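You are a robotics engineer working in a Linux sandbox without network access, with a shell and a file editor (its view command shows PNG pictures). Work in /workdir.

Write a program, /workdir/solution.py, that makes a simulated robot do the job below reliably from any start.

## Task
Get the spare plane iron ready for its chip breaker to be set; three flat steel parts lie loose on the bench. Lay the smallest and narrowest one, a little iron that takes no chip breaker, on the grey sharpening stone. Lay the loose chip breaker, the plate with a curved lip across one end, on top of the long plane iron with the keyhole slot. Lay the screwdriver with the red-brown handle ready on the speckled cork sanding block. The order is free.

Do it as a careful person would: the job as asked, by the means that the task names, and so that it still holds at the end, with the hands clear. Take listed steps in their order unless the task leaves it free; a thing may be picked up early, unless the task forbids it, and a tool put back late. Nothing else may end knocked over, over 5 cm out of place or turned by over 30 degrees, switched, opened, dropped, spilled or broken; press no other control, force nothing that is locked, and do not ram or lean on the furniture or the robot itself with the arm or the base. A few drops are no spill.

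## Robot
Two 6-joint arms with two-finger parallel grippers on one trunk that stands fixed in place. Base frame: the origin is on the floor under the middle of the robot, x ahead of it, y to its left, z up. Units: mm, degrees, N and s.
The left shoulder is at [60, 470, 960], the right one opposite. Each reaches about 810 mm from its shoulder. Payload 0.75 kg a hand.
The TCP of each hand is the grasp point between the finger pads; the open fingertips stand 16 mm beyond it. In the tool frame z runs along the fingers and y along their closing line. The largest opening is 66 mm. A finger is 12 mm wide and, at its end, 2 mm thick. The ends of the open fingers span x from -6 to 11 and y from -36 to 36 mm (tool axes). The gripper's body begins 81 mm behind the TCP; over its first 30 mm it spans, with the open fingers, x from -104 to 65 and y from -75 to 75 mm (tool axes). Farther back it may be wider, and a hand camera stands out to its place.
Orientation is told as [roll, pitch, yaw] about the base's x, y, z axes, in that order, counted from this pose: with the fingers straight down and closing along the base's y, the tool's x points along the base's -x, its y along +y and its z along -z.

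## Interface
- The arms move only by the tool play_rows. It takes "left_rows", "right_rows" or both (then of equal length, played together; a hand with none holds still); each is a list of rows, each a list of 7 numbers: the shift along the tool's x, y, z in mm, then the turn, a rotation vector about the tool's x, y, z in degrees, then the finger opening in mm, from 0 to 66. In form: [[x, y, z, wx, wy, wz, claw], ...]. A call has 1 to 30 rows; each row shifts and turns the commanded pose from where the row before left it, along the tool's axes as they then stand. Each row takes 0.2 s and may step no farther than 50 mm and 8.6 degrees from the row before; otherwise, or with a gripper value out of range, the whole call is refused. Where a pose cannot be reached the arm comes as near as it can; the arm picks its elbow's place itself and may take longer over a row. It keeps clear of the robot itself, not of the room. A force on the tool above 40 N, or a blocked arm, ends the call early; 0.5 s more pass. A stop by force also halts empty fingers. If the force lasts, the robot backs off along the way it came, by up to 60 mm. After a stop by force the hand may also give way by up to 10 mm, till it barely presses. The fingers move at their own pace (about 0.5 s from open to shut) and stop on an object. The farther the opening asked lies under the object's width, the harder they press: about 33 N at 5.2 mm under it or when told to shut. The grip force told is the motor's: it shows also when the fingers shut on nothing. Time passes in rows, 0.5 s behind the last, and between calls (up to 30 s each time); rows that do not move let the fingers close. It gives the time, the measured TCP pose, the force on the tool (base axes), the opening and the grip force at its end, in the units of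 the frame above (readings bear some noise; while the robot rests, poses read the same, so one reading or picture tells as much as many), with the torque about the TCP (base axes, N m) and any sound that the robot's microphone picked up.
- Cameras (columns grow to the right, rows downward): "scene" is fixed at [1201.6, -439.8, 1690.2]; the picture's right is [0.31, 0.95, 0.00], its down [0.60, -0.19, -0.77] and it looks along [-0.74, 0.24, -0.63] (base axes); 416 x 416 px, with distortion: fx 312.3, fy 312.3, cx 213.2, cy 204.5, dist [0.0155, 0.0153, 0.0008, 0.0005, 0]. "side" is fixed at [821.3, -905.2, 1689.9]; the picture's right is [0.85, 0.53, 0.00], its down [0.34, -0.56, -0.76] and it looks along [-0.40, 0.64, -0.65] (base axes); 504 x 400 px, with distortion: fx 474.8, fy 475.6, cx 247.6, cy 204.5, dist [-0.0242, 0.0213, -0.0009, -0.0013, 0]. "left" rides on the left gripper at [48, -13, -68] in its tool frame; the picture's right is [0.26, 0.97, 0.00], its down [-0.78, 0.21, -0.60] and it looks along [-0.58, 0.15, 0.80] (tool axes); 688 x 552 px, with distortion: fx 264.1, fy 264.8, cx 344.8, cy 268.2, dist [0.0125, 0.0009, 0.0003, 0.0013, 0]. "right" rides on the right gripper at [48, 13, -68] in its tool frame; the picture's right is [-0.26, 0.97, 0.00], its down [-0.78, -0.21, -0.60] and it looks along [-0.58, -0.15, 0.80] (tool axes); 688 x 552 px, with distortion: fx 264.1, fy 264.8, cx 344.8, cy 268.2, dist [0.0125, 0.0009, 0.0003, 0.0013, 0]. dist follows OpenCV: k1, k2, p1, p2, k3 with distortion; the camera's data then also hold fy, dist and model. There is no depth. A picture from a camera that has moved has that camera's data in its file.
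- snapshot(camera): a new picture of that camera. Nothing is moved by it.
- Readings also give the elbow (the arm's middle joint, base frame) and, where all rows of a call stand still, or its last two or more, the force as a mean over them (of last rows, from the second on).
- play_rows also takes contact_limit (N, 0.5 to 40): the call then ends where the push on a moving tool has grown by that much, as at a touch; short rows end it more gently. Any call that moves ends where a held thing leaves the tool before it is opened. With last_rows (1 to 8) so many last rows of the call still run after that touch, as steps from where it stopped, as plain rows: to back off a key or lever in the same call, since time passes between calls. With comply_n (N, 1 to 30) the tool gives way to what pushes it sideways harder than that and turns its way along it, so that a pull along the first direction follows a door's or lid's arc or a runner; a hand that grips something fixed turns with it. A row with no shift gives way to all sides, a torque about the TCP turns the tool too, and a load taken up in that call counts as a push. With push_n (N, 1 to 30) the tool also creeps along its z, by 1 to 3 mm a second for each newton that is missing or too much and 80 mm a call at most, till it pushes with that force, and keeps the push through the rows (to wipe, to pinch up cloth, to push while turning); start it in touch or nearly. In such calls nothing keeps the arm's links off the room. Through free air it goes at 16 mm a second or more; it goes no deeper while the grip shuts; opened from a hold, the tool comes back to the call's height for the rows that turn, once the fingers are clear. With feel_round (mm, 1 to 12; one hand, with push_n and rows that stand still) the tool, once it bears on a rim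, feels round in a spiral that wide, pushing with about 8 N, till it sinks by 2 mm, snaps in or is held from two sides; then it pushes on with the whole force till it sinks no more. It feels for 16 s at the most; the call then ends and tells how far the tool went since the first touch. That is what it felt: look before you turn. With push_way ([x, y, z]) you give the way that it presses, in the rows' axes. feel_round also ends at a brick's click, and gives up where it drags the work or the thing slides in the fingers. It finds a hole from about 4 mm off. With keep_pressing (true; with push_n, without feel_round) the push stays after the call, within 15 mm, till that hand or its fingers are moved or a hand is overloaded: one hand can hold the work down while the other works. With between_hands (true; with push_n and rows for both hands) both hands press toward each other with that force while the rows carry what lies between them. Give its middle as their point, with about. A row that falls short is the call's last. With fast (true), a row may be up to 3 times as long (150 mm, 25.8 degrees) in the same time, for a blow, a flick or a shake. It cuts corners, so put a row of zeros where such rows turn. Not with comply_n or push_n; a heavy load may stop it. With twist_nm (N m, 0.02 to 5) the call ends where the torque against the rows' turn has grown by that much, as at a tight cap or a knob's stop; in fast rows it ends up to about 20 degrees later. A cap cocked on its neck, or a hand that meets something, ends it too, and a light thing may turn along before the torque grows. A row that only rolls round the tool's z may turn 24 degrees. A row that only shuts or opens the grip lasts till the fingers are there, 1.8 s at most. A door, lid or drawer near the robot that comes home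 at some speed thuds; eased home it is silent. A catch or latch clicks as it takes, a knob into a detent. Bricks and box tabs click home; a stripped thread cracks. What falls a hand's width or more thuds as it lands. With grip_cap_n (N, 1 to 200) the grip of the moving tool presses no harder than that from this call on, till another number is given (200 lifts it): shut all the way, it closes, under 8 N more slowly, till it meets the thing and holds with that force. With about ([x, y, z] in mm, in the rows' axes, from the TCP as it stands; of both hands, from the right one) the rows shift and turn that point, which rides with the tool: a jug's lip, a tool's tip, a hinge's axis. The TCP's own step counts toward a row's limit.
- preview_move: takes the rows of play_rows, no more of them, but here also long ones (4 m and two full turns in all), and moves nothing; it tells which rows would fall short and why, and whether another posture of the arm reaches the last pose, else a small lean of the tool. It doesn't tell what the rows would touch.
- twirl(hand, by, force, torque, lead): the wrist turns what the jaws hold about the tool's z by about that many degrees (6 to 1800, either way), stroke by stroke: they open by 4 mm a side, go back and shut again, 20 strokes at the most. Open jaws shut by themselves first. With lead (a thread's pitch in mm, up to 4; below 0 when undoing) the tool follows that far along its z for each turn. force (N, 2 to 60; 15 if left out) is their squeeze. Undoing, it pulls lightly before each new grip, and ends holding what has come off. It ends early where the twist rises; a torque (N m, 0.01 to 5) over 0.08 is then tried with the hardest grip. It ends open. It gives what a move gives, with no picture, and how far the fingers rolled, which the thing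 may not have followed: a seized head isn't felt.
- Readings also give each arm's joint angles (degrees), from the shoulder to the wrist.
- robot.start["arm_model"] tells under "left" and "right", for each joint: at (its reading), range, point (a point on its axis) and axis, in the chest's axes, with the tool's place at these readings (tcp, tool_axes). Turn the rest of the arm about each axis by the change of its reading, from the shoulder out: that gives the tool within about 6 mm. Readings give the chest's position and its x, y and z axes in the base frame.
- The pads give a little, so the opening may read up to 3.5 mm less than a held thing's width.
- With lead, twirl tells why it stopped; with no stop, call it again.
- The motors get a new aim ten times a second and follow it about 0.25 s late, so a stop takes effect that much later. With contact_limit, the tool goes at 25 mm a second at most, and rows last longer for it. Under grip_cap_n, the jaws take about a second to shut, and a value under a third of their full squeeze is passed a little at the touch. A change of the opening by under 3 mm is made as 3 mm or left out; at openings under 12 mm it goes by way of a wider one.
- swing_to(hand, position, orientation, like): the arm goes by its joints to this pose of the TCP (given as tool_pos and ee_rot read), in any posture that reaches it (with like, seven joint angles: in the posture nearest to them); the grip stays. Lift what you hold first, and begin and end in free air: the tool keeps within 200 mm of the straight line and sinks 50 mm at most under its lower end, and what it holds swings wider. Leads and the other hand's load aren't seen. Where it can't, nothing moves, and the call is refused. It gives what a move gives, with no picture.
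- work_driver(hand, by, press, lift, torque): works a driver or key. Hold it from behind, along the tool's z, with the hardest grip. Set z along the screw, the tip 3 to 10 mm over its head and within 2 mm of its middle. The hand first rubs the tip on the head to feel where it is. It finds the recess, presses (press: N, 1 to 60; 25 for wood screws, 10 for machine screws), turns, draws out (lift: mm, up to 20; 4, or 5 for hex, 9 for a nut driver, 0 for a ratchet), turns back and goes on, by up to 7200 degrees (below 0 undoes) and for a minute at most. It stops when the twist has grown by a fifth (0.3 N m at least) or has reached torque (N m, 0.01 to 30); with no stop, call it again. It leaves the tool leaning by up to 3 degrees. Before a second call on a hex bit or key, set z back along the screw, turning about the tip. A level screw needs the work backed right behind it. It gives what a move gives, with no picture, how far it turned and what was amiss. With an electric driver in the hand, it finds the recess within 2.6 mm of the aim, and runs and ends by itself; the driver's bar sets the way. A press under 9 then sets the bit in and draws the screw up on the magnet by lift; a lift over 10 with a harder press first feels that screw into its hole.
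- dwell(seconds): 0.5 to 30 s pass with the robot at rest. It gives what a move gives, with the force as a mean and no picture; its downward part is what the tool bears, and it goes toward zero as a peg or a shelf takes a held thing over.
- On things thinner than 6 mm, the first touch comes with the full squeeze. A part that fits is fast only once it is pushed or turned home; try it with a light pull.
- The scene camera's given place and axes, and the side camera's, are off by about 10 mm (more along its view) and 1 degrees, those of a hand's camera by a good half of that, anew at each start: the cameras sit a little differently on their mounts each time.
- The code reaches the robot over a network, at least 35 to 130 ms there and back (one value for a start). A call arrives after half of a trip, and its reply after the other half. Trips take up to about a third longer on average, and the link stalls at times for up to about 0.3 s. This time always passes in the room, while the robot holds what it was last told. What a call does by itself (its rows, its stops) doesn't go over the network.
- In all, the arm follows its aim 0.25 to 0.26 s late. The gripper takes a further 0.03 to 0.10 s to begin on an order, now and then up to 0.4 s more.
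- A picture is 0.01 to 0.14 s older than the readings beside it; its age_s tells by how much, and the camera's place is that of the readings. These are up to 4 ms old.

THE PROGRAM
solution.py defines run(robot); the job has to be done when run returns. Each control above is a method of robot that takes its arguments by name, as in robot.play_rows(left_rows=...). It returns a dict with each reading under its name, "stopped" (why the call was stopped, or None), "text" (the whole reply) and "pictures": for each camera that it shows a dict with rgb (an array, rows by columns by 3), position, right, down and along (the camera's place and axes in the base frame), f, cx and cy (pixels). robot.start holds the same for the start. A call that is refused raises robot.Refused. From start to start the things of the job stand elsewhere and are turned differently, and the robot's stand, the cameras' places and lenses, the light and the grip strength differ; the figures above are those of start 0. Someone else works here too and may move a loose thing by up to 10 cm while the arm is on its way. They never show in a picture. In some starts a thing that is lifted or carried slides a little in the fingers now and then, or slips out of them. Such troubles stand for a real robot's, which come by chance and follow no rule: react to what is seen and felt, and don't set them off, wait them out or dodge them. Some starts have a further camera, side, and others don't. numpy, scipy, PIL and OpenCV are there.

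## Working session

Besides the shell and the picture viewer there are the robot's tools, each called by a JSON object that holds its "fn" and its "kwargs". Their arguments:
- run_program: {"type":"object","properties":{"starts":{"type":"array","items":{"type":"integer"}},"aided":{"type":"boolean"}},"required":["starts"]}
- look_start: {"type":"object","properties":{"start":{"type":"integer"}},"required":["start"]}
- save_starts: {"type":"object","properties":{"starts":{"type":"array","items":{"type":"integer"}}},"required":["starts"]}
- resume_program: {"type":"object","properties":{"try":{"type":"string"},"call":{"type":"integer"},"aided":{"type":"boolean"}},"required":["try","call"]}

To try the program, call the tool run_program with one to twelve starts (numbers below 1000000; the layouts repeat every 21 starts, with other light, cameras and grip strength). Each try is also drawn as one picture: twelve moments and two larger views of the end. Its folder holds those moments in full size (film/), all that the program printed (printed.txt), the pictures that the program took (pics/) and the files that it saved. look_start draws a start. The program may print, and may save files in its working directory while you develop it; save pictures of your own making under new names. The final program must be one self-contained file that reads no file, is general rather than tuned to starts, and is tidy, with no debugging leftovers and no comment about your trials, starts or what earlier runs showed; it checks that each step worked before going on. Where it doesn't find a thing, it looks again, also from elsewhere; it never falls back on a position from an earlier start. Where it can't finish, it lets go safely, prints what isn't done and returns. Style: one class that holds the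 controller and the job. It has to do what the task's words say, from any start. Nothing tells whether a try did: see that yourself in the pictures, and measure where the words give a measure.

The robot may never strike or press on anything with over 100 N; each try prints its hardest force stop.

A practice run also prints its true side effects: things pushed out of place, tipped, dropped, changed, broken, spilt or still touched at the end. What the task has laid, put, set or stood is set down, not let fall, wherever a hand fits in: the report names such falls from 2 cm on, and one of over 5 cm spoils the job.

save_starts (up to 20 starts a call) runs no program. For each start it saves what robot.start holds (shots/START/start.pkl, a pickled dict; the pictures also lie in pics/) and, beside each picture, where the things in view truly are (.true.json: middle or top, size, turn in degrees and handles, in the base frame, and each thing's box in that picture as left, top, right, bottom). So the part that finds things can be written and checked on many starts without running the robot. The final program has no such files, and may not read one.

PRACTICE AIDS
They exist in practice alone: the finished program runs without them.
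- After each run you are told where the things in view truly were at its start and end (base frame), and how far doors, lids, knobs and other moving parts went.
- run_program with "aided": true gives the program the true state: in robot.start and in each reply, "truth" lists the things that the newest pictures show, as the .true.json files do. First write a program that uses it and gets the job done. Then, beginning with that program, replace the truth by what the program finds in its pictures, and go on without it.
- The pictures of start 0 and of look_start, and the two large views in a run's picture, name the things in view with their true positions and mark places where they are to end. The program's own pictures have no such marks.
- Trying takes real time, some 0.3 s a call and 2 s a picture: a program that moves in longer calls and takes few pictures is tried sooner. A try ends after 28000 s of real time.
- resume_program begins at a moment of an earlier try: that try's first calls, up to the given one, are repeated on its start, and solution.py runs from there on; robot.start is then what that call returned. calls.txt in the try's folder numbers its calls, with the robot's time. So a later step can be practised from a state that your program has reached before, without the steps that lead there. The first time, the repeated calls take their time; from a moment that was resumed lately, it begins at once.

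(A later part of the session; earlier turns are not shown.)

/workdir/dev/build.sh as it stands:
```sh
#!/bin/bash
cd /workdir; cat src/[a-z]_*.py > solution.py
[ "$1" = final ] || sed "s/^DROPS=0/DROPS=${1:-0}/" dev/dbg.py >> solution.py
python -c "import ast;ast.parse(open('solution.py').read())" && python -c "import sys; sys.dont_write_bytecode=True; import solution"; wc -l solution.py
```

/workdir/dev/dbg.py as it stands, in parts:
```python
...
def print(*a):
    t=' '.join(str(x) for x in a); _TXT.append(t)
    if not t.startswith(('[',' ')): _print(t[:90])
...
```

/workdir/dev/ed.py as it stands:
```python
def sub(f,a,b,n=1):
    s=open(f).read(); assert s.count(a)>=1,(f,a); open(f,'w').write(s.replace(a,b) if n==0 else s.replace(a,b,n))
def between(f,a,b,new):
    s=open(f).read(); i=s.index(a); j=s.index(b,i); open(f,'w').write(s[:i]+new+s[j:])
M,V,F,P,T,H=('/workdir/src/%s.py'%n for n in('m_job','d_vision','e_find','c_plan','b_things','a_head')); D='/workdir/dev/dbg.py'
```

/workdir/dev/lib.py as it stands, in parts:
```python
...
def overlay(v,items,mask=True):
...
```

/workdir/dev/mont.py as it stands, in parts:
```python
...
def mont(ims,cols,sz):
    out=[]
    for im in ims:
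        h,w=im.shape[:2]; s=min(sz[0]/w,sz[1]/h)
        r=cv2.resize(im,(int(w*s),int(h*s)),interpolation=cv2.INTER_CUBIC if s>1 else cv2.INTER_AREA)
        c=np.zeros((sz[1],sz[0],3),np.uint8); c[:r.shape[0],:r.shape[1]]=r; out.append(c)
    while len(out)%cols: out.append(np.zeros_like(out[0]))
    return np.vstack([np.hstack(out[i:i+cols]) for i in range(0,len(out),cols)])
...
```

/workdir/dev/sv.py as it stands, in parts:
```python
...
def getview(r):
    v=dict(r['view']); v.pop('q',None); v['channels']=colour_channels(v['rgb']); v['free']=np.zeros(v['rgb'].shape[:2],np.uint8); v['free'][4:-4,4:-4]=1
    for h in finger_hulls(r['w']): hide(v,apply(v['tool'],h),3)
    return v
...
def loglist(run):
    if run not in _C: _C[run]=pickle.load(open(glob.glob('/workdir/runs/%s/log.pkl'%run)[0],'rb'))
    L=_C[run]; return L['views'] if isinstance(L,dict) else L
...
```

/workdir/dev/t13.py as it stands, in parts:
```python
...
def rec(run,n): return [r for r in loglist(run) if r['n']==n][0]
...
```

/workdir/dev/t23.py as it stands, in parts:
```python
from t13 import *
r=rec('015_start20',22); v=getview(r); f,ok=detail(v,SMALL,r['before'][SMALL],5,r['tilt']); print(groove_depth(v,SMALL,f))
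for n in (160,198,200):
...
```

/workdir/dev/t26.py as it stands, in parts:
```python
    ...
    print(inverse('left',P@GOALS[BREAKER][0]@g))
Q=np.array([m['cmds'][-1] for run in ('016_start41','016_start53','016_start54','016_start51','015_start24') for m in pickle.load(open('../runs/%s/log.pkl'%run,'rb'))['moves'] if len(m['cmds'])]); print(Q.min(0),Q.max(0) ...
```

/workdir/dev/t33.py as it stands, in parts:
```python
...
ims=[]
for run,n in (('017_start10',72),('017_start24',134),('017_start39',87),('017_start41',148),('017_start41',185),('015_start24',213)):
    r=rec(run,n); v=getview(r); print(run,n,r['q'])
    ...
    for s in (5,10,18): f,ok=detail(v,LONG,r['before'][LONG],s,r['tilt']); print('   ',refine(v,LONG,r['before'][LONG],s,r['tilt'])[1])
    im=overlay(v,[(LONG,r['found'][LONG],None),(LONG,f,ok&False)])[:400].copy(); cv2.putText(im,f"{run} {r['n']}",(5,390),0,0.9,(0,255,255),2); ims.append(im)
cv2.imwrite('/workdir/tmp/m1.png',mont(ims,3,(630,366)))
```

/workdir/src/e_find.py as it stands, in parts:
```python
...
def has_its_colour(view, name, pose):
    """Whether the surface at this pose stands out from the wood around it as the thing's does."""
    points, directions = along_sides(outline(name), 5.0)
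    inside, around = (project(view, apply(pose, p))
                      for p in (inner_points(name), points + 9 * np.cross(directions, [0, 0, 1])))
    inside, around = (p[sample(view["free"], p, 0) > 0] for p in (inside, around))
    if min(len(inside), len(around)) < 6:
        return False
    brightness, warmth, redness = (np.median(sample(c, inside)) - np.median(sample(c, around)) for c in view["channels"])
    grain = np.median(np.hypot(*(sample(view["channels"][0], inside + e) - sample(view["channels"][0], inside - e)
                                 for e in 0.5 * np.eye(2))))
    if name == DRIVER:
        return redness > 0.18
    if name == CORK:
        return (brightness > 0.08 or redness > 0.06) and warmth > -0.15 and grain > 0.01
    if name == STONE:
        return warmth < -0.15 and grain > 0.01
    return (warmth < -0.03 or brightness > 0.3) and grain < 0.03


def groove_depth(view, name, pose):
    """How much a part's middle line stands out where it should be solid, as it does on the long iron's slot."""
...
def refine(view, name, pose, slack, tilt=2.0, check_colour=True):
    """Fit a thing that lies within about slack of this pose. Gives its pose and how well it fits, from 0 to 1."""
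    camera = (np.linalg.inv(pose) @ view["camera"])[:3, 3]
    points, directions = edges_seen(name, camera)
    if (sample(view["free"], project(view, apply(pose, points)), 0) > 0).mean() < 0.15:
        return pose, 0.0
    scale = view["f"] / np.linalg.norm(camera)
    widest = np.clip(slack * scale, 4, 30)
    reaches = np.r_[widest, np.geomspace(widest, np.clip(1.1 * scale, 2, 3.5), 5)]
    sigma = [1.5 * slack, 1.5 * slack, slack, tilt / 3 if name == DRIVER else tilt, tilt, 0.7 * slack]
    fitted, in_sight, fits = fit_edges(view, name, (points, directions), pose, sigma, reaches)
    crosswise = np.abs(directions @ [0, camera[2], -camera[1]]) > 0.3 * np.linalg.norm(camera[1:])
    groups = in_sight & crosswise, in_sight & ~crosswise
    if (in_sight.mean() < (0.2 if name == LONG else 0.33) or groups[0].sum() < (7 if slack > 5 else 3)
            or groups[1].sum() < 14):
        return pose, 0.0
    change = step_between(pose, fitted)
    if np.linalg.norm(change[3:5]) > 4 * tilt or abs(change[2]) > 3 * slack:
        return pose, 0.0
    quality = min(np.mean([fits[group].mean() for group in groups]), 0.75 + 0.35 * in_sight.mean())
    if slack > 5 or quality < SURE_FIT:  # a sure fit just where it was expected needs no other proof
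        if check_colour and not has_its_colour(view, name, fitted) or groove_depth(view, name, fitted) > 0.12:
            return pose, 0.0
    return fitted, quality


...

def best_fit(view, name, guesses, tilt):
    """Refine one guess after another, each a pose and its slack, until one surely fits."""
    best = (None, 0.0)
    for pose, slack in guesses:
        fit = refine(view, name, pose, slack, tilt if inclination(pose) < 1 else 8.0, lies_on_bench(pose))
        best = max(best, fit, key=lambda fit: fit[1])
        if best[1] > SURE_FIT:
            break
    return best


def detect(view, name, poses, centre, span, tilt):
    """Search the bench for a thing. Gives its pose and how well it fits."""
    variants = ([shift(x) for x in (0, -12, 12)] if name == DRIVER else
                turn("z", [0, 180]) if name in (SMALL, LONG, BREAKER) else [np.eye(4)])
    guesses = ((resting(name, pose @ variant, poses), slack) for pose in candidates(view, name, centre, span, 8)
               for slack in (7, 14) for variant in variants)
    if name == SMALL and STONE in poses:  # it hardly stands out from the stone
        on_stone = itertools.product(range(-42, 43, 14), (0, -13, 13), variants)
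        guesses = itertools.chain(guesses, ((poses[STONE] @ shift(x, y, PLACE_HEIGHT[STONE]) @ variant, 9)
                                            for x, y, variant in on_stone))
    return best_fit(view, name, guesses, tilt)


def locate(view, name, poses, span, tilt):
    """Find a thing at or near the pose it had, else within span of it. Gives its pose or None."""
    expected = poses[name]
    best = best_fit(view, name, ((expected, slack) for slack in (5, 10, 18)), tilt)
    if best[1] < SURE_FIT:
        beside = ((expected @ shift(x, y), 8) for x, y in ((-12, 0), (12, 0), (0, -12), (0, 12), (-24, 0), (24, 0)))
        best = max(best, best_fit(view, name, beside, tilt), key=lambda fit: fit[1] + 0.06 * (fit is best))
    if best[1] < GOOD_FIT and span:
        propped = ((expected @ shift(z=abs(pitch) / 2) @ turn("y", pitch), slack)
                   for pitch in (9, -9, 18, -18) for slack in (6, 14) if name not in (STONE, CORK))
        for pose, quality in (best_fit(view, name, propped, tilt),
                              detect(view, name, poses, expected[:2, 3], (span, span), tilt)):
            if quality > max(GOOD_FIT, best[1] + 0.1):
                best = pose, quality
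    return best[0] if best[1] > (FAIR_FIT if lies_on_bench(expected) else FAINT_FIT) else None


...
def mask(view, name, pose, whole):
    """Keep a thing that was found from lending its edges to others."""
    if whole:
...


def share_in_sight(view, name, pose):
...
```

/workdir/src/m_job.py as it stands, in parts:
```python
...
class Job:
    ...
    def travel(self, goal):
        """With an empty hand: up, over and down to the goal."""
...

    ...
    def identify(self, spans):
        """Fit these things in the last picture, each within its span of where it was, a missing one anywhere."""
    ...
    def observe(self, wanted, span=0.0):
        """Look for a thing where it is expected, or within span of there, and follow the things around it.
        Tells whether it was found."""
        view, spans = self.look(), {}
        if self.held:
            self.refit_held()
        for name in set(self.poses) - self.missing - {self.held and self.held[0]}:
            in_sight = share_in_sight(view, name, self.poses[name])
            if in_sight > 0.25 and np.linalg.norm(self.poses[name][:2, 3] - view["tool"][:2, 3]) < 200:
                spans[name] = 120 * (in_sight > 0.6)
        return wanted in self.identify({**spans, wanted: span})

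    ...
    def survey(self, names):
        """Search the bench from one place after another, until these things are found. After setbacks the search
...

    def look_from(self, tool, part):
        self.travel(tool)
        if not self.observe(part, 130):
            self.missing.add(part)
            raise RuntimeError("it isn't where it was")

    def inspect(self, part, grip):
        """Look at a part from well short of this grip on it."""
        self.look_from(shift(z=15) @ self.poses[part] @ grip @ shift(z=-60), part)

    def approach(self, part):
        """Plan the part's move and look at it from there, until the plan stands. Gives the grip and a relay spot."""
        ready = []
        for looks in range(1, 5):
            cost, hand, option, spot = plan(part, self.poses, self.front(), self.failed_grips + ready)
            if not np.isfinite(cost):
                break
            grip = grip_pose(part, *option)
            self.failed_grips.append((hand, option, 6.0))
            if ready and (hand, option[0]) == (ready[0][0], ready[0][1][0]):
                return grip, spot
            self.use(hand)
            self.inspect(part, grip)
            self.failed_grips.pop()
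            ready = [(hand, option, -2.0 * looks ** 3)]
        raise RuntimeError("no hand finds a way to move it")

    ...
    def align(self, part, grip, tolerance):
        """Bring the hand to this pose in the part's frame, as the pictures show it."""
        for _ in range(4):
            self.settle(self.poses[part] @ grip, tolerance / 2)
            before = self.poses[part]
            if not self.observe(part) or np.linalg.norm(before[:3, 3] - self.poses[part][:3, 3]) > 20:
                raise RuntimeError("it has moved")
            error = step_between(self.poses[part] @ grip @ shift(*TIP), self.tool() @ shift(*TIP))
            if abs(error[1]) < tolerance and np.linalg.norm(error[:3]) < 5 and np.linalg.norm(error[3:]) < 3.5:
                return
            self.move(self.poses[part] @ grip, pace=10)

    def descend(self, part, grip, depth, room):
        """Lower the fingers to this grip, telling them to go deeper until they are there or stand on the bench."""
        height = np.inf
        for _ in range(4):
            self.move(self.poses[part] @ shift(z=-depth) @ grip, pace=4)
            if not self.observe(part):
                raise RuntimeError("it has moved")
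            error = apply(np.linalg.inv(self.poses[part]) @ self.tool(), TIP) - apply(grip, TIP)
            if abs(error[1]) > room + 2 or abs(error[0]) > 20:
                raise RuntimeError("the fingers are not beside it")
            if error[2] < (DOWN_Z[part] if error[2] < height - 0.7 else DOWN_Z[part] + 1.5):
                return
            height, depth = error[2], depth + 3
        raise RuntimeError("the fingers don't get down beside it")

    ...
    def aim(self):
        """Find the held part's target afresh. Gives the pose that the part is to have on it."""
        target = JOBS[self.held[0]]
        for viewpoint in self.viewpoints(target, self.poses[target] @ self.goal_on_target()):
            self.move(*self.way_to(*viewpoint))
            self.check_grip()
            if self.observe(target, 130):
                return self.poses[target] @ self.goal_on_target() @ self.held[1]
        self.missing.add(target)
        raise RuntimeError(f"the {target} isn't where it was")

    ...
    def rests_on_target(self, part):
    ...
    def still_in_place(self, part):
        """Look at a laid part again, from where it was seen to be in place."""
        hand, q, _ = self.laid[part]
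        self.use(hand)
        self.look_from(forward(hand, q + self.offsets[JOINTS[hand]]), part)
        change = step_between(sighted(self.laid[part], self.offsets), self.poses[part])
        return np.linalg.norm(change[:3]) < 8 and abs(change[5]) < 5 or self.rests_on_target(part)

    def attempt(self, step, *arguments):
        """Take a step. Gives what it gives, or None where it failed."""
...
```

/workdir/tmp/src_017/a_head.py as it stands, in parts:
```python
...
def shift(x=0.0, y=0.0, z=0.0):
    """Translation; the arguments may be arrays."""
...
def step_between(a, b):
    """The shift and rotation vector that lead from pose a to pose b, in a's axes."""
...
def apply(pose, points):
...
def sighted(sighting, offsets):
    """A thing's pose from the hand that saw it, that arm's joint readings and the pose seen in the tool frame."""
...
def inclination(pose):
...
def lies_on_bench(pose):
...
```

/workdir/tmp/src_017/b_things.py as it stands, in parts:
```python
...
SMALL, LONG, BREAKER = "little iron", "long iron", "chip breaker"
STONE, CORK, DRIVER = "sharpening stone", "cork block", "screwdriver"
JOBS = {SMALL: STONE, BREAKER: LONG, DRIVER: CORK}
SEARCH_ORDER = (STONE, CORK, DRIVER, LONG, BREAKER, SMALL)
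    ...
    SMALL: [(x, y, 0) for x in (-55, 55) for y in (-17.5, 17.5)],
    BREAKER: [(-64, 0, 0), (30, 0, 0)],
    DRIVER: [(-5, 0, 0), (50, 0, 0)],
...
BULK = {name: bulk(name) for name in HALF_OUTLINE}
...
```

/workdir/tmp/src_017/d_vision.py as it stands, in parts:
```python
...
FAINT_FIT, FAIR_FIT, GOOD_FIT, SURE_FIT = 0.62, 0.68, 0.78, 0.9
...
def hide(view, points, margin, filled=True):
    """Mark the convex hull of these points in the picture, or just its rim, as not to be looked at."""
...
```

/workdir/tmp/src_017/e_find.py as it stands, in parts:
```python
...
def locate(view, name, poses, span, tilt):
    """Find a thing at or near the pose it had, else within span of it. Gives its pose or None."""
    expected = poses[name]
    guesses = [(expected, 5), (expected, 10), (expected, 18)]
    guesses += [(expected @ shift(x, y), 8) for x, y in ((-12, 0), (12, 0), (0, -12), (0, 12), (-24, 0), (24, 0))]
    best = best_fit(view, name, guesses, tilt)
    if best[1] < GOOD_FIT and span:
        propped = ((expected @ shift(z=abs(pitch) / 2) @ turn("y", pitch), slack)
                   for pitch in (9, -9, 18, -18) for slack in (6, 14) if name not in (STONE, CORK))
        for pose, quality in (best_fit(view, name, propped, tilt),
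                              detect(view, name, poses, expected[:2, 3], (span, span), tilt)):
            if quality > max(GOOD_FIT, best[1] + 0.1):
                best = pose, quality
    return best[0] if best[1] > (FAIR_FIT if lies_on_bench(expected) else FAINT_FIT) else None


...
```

View /workdir/tmp/m1.png

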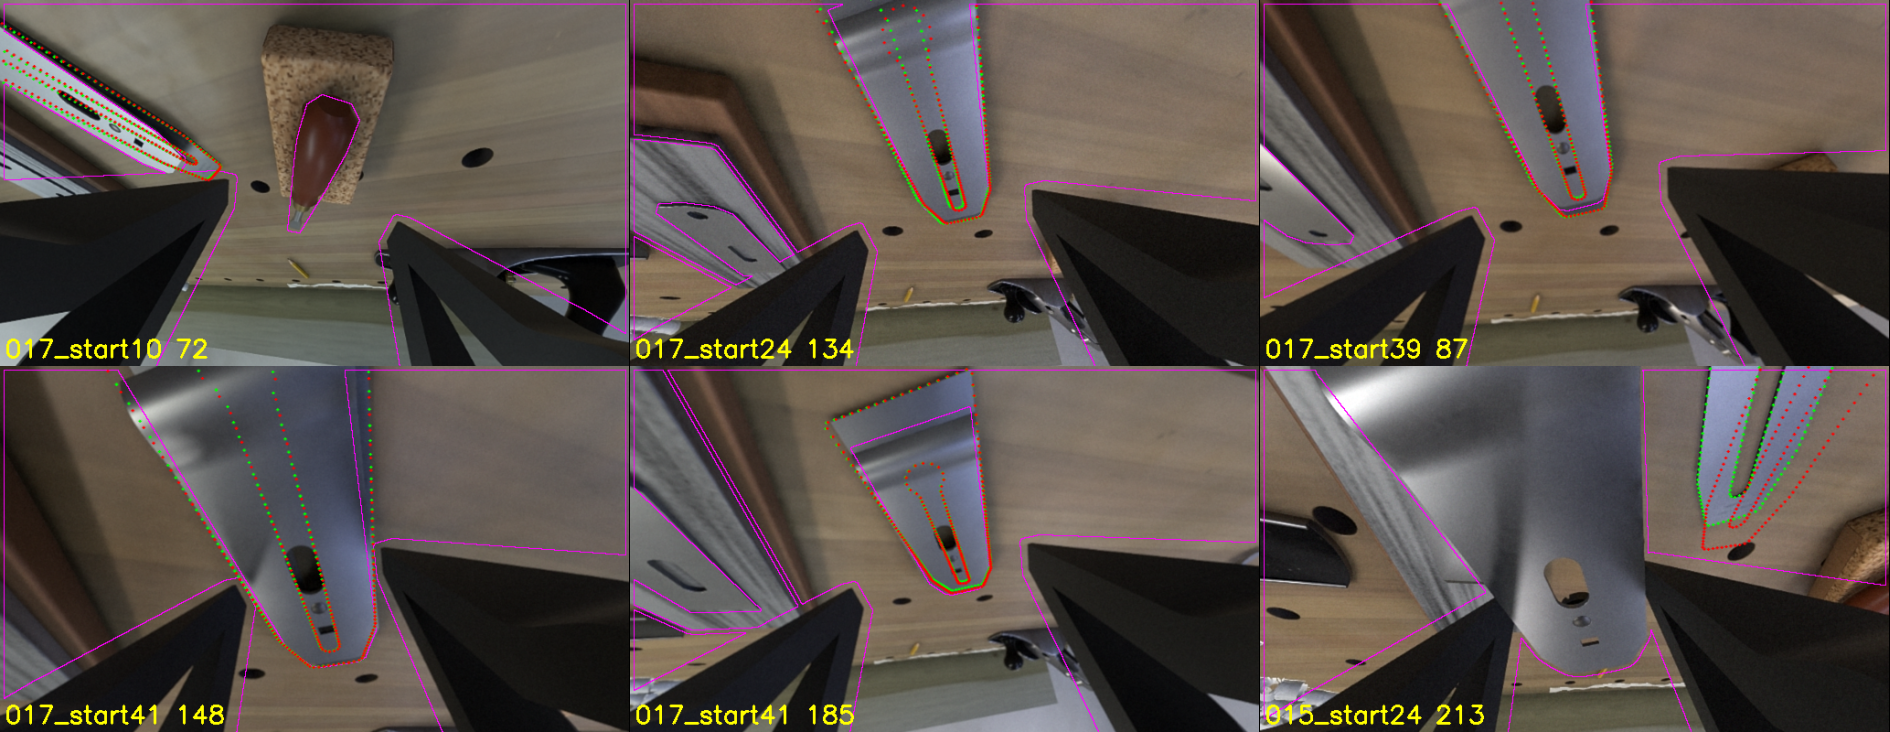

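```bash
cd /workdir/dev; cat > e.py <<'E'
from ed import *
between(F,'    if (in_sight.mean() < (0.2 if name == LONG','    return fitted, quality','''    if in_sight.mean() < (0.2 if name == LONG else 0.33) or groups[0].sum() < 3 or groups[1].sum() < 14:
        return pose, 0.0
    change = step_between(pose, fitted)
    if np.linalg.norm(change[3:5]) > 4 * tilt or abs(change[2]) > 3 * slack:
        return pose, 0.0
    quality = min(np.mean([fits[group].mean() for group in groups]), 0.75 + 0.35 * in_sight.mean())
    if slack > 5 or quality < SURE_FIT:  # a sure fit just where it was expected needs no other proof
        if (groups[0].sum() < 7 or check_colour and not has_its_colour(view, name, fitted)
                or groove_depth(view, name, fitted) > 0.12):
            return pose, 0.0
''')
sub(F,'''    if min(len(inside), len(around)) < 6:
        return False
''','''    if min(len(inside), len(around)) < 6:
        return name == LONG and len(around) >= 6  # the breaker may cover it
''')
sub(T,"BREAKER: [(-64, 0, 0), (30, 0, 0)],","BREAKER: [(-56, 0, 0), (30, 0, 0)],")
E
python e.py; cat > t32.py <<'E'
# replay locate on logged views and compare with the log
from t13 import *
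for run in sorted(glob.glob('/workdir/runs/'+sys.argv[1])):
    run=run.split('/')[-1]; L=loglist(run); tot=0; prev=None
    for r in L:
        after=prev is not None and prev['held'] and not r['held'] and r['tag'].startswith('inspect') and prev['tag'].startswith('aim'); prev=r
        if r['tag'].startswith('survey') or r['tag']=='': continue
        v=getview(r); held=r['held'] and r['held'][0]
        if r.get('held2'): hide(v,apply(v['tool']@r['held2'][1],np.vstack([BULK[held],BULK[held]-[0,0,4]])),3)
        if 'q' not in r: continue
        S={n:share_in_sight(v,n,P) for n,P in r['before'].items()}
        for name in sorted(SEARCH_ORDER,key=lambda n:n==LONG):
            if name==held or name not in r['before']: continue
            P=r['before'][name]; s=S[name]
            want=name in r['tag'] or (held and name==JOBS[held] and r['tag'].startswith('aim'))
            tgt=after and name==JOBS[r['tag'][8:]]
            if not(want or s>0.25 and np.linalg.norm(P[:2,3]-v['tool'][:2,3])<200):
                if tgt: print(run,r['n'],name,'TARGET not tried %.2f'%s)
                continue
            p=locate(v,name,r['before'],120*(s>0.6 or (want and not r['tag'].startswith('grasp'))),r['tilt']); tot+=1
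            o=r['found'].get(name)
            if p is not None: mask(v,name,p,name in JOBS)
            if tgt or want and((p is None)!=(o is None) or p is not None and np.linalg.norm(p[:3,3]-o[:3,3])>5) or p is not None and np.linalg.norm(p[:2,3]-P[:2,3])>18 and (o is None or np.linalg.norm(p[:3,3]-o[:3,3])>8):
                f=lambda p:'none' if p is None else str(step_between(P,p)[[0,1,2,5]].round())
                print(run[2:],r['n'],r['tag'][:10],name[:8],'W' if want else 'T' if tgt else ' ','old',f(o),'new',f(p))
E
(python t32.py '01[67]_*' > ../tmp/o1.txt &  python t32.py '015_*' > ../tmp/o2.txt; wait); cat ../tmp/o1.txt ../tmp/o2.txt | sed 's/  */ /g; s/_start/_/; s/inspect /i/'
```

```text
Traceback (most recent call last):
  File "/workdir/dev/t32.py", line 20, in <module>
    p=locate(v,name,r['before'],120*(s>0.6 or (want and not r['tag'].startswith('grasp'))),r['tilt']); tot+=1
                                ~~~^^~~~~~~~~~~~~~~~~~~~~~~~~~~~~~~~~~~~~~~~~~~~~~~~~~~~~~
TypeError: unsupported operand type(s) for *: 'int' and 'NoneType'
Traceback (most recent call last):
  File "/workdir/dev/t32.py", line 20, in <module>
    p=locate(v,name,r['before'],120*(s>0.6 or (want and not r['tag'].startswith('grasp'))),r['tilt']); tot+=1
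                                ~~~^^~~~~~~~~~~~~~~~~~~~~~~~~~~~~~~~~~~~~~~~~~~~~~~~~~~~~~
TypeError: unsupported operand type(s) for *: 'int' and 'NoneType'
```

```bash
cd /workdir/dev; sed -i 's/120\*(s>0.6/120*bool(s>0.6/' t32.py; (python t32.py '01[67]_*' > ../tmp/o1.txt &  python t32.py '015_*' > ../tmp/o2.txt; wait); cat ../tmp/o1.txt ../tmp/o2.txt | sed 's/  */ /g; s/_start/_/; s/inspect /i/; s/\.//g'
```

```text
6_41 522 aim cork blo W old none new [-20 -3 4 1]
6_50 57 grasp chip chip bre W old none new [-92 4 -1 -0]
6_51 165 aim long iro W old none new [ 1 -0 -0 0]
6_53 199 aim sharpeni old [-2 13 -2 -0] new [-21 18 2 -0]
6_53 314 aim cork blo W old [ 2 -7 0 0] new [-1 -0 3 0]
7_10 33 ili sharpeni T old [-3 -0 -0 -0] new [-3 -0 -0 -0]
7_10 52 ich long iro T old none new [-6 -2 2 -3]
7_10 72 isc cork blo T old none new [-1 1 -2 1]
7_24 41 ili sharpeni T old [ 5 -7 -2 1] new [ 5 -7 -2 1]
7_24 126 aim long iro W old none new [-1 -2 -1 0]
7_24 134 ich long iro T old [-22 1 6 -0] new [-7 1 4 0]
7_24 157 isc cork blo T old none new [-1 -2 4 -0]
7_39 25 ili sharpeni T old [-2 0 -0 1] new [-2 0 -0 1]
7_39 38 aim long iro W old none new [ 0 -0 0 -0]
7_39 77 aim long iro W old none new [2 3 2 0]
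7_39 87 ich long iro T old [-20 0 6 -0] new [-11 0 6 -1]
7_39 140 grasp scre screwdri W old [22 0 -8 -0] new [ 0 1 0 -1]
7_39 165 isc cork blo T old none new [-1 -1 -1 -0]
7_41 35 grasp litt little i W old none new [-10 28 -1 -0]
7_41 76 ili sharpeni T old [ 0 1 -0 0] new [ 0 1 -0 0]
7_41 111 aim long iro W old none new [-0 0 -1 0]
7_41 185 ich long iro T old [-1 2 2 1] new [-1 2 2 1]
7_41 199 aim cork blo W old [-3 1 5 0] new [10 -2 9 0]
7_41 205 isc cork blo T old none new [-1 3 -5 0]
7_53 55 ili sharpeni T old [ 5 -8 -2 1] new [ 5 -8 -2 1]
7_53 167 ich long iro T old none new [-1 1 4 0]
7_53 188 isc cork blo T old none new [ 1 -0 -1 1]
5_16 112 aim cork blo W old none new [3 0 1 2]
5_20 22 grasp litt little i W old none new [ 0 0 -0 -0]
5_20 63 aim sharpeni W old [-8 -7 3 -1] new [ -1 -15 8 -1]
5_20 110 aim long iro W old none new [ 2 -3 1 -1]
5_24 198 ich long iro old none new [-16 -14 1 4]
5_24 200 ich long iro old none new [-22 -15 4 4]
5_3 81 aim long iro W old none new [-4 -4 1 1]
5_38 166 aim cork blo W old none new [-7 -7 1 -2]
```

```bash
cd /workdir/dev; cat > t34.py <<'E'
from t13 import *
ims=[]
for run,n,t in (('017_start41',199,CORK),('015_start20',63,STONE),('016_start53',199,STONE)):
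    r=rec(run,n); v=getview(r); print(run,n,r['q']); h=r['held2'][0]
    hide(v,apply(v['tool']@r['held2'][1],np.vstack([BULK[h],BULK[h]-[0,0,4]])),3); P=r['before'][t]
    for g,s in [(P,5),(P,10),(P,18)]+[(P@shift(x,y),8) for x,y in ((-12, 0), (12, 0), (0, -12), (0, 12), (-24, 0), (24, 0))]:
        f,q=refine(v,t,g,s,r['tilt']); print('  ',s,step_between(P,f).round(1),'%.2f'%q)
    f=locate(v,t,r['before'],130,r['tilt'])
    im=overlay(v,[(t,r['found'][t],None),(t,f,np.zeros(999,bool))])[:400].copy(); cv2.putText(im,f"{run} {r['n']}",(5,390),0,0.9,(0,255,255),2); ims.append(im)
cv2.imwrite('/workdir/tmp/m1.png',mont(ims,3,(630,366)))
E
python t34.py
```

```text
017_start41 199 {'cork block': 0.85}
   5 [ 1.1 -1.   1.3  0.2 -0.2  0. ] 0.40
   10 [ 4.7 -2.5  9.4 -0.1  0.5 -0.1] 0.66
   18 [10.  -2.   8.8  0.8  0.9  0.3] 0.86
   8 [-8.9 -1.8  8.8  0.8  0.5 -0.1] 0.60
   8 [ 9.9 -1.8  8.6  1.   0.8  0.2] 0.86
   8 [  0. -12.   0.   0.   0.   0.] 0.00
   8 [-4.3 12.5 -7.6 -0.5  0.2  1.8] 0.37
   8 [-22.8  -0.8   0.4   0.2   0.2  -0.2] 0.36
   8 [30.  -2.   8.6  0.6  0.7  0.1] 0.55
015_start20 63 {'sharpening stone': 0.9059782608695652, 'long iron': 0.8592827004219409}
   5 [-0.  -4.8  1.3  0.9  0.9 -0.4] 0.46
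   10 [ -2.8 -10.7   7.   -0.4   0.1   1.3] 0.68
   18 [ -1.1 -14.7   7.6   0.3   0.4  -1.1] 0.90
   8 [-8.4 -6.7  3.   0.3  0.4 -0.8] 0.91
   8 [10.5 -6.3  2.3  0.5  0.6 -0.6] 0.48
   8 [ -1.4 -14.4   7.3   0.4   0.5  -1.1] 0.90
   8 [ 0. 12.  0.  0.  0. -0.] 0.00
   8 [-9.7 -6.   2.6  0.6  0.2 -1. ] 0.91
   8 [24.  -6.3  2.2  0.5  0.5 -0.6] 0.49
016_start53 199 {'sharpening stone': 0.8926630434782609, 'little iron': 0.6666666666666666, 'long iron': 0.8578059071729958}
   5 [ 0.8  3.5 -2.6  0.2  0.   0.2] 0.69
   10 [ 0.  0.  0.  0.  0. -0.] 0.00
   18 [-20.7  18.2   2.2  -0.3   0.1  -0.2] 0.88
   8 [-12.   0.   0.   0.   0.  -0.] 0.00
   8 [12.  0.  0.  0.  0. -0.] 0.00
   8 [  0. -12.   0.   0.   0.  -0.] 0.00
   8 [-2.3 13.  -1.8 -0.   0.1 -0.2] 0.89
   8 [-24.   0.   0.   0.   0.  -0.] 0.00
   8 [24.  0.  0.  0.  0. -0.] 0.00
```

View /workdir/tmp/m1.png

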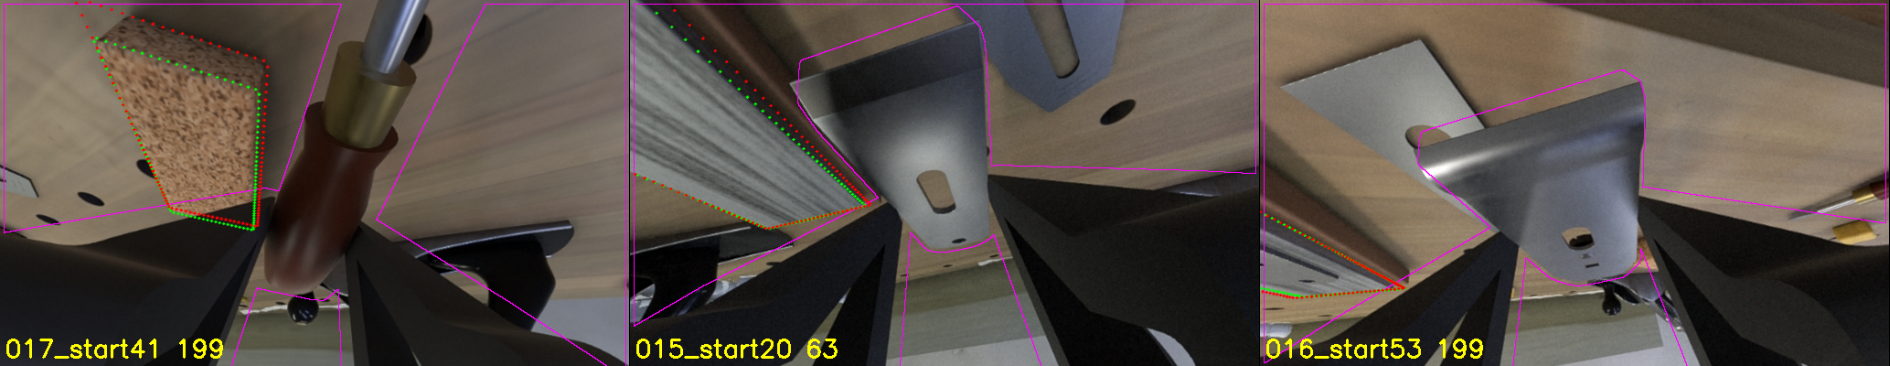

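```bash
cd /workdir/dev; cat > e.py <<'E'
from ed import *
between(F,'def best_fit','def detect','''def best_fit(view, name, guesses, tilt, expected=None):
    """Refine one guess after another, each a pose and its slack, until one surely fits. A fit counts for less if it
    lies far from the expected pose."""
    best = (None, 0.0)
    for guess, slack in guesses:
        pose, quality = refine(view, name, guess, slack, tilt if inclination(guess) < 1 else 8.0, lies_on_bench(guess))
        if expected is not None:
            quality -= np.clip((np.linalg.norm(step_between(expected, pose)[:3] * [1, 1, 1.5]) - 6) / 130, 0, 0.1)
        best = max(best, (pose, quality), key=lambda fit: fit[1])
        if best[1] > SURE_FIT:
            break
    return best


''')
between(F,'    best = best_fit(view, name, ((expected, slack) for slack in (5','    if best[1] < GOOD_FIT and span','''    guesses = [(expected, 5), (expected, 10), (expected, 18)]
    guesses += [(expected @ shift(x, y), 8) for x, y in ((-12, 0), (12, 0), (0, -12), (0, 12), (-24, 0), (24, 0))]
    best = best_fit(view, name, guesses, tilt, expected)
''')
sub(M,'''        """Look for a thing where it is expected, or within span of there, and follow the things around it.
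        Tells whether it was found."""''','''        """Look for a thing where it is expected, or within span of there, and follow the things around it.
        Gives the names of those found."""''')
sub(M,'return wanted in self.identify({**spans, wanted: span})','return self.identify({**spans, wanted: span})')
between(M,'    def look_from','    def approach','''    def look_from(self, tool, part):
        """Go to this tool pose and find the part. One that seems to lie on its target proves nothing unless the
        target is seen too."""
        self.travel(tool)
        found = self.observe(part, 130)
        if part not in found:
            self.missing.add(part)
            raise RuntimeError("it isn't where it was")
        if self.rests_on_target(part) and JOBS[part] not in found:
            self.missing.add(JOBS[part])

    def inspect(self, part, grip):
        """Look at a part from well short of this grip on it."""
        self.look_from(shift(z=15) @ self.poses[part] @ grip @ shift(z=-60), part)

''')
sub(M,'if not self.observe(part) or np','if part not in self.observe(part) or np')
sub(M,'if not self.observe(part):','if part not in self.observe(part):')
sub(M,'if self.observe(target, 130):','if target in self.observe(target, 130):')
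sub(M,'''            self.inspect(part, grip)
        self.laid[part] = self.sightings[part]
''','''            self.inspect(part, grip)
        self.laid[part] = self.sightings[part]
        self.survey([JOBS[part]])
''')
sub(M,'''        change = step_between(sighted(self.laid[part], self.offsets), self.poses[part])
        return np.linalg.norm(change[:3]) < 8 and abs(change[5]) < 5 or self.rests_on_target(part)
''','''        change = step_between(sighted(self.laid[part], self.offsets), self.poses[part])
        self.survey([JOBS[part]])
        return np.linalg.norm(change[:3]) < 8 and abs(change[5]) < 5 or self.rests_on_target(part)
''')
E
python e.py; grep -n "observe(" ../src/m_job.py;  (python t32.py '01[67]_*' > ../tmp/o1.txt &  python t32.py '015_*' > ../tmp/o2.txt; wait); cat ../tmp/o1.txt ../tmp/o2.txt | sed 's/  */ /g; s/_start/_/; s/inspect /i/; s/\.//g'
```

```text
214:    def observe(self, wanted, span=0.0):
270:        found = self.observe(part, 130)
331:            if part not in self.observe(part) or np.linalg.norm(before[:3, 3] - self.poses[part][:3, 3]) > 20:
343:            if part not in self.observe(part):
440:            if target in self.observe(target, 130):
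6_41 522 aim cork blo W old none new [-20 -3 4 1]
6_41 590 ili little i W old [-8 5 -6 -1] new [-0 1 0 -1]
6_41 618 ili little i W old [-3 7 -3 0] new [5 3 3 0]
6_50 57 grasp chip chip bre W old none new [-92 4 -1 -0]
6_50 162 aim cork blo W old [-4 10 13 0] new [-0 -1 0 -0]
6_51 165 aim long iro W old none new [ 1 -0 -0 0]
6_54 41 aim sharpeni W old [ 14 -11 -1 1] new [-3 -7 2 2]
7_10 33 ili sharpeni T old [-3 -0 -0 -0] new [-3 -0 -0 -0]
7_10 52 ich long iro T old none new [-6 -2 2 -3]
7_10 72 isc cork blo T old none new [-1 1 -2 1]
7_24 41 ili sharpeni T old [ 5 -7 -2 1] new [ 5 -7 -2 1]
7_24 126 aim long iro W old none new [-1 -2 -1 0]
7_24 134 ich long iro T old [-22 1 6 -0] new [-3 2 3 0]
7_24 157 isc cork blo T old none new [ 0 -3 2 -0]
7_39 25 ili sharpeni T old [-2 0 -0 1] new [-2 0 -0 1]
7_39 38 aim long iro W old none new [ 0 -0 0 -0]
7_39 77 aim long iro W old none new [2 3 2 0]
7_39 87 ich long iro T old [-20 0 6 -0] new [ 0 0 -2 -1]
7_39 140 grasp scre screwdri W old [22 0 -8 -0] new [-0 0 0 -0]
7_39 165 isc cork blo T old none new [-9 3 5 -1]
7_41 35 grasp litt little i W old none new [-10 28 -1 -0]
7_41 76 ili sharpeni T old [ 0 1 -0 0] new [ 0 1 -0 0]
7_41 111 aim long iro W old none new [-0 0 -1 0]
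7_41 185 ich long iro T old [-1 2 2 1] new [ 1 2 -1 1]
7_41 199 aim cork blo W old [-3 1 5 0] new [10 -2 9 0]
7_41 205 isc cork blo T old none new [-1 3 -5 0]
7_53 55 ili sharpeni T old [ 5 -8 -2 1] new [ 5 -8 -2 1]
7_53 167 ich long iro T old none new [-1 1 4 0]
7_53 188 isc cork blo T old none new [ 1 -0 -1 1]
5_16 32 aim sharpeni W old [-26 -0 -1 -6] new [-40 7 8 -7]
5_16 112 aim cork blo W old none new [3 0 1 2]
5_20 22 grasp litt little i W old none new [ 0 0 -0 -0]
5_20 110 aim long iro W old none new [ 2 -3 1 -1]
5_24 198 ich long iro old none new [-16 -14 1 4]
5_24 200 ich long iro old none new [-22 -15 4 4]
5_3 81 aim long iro W old none new [-4 -4 1 1]
5_3 98 isc screwdri W old [-13 -6 6 -0] new none
5_38 80 aim sharpeni W old [12 -5 -2 -1] new none
5_38 166 aim cork blo W old none new [-7 -7 1 -2]
```

```bash
cd /workdir; dev/build.sh 0
```

```text
1453 solution.py
```

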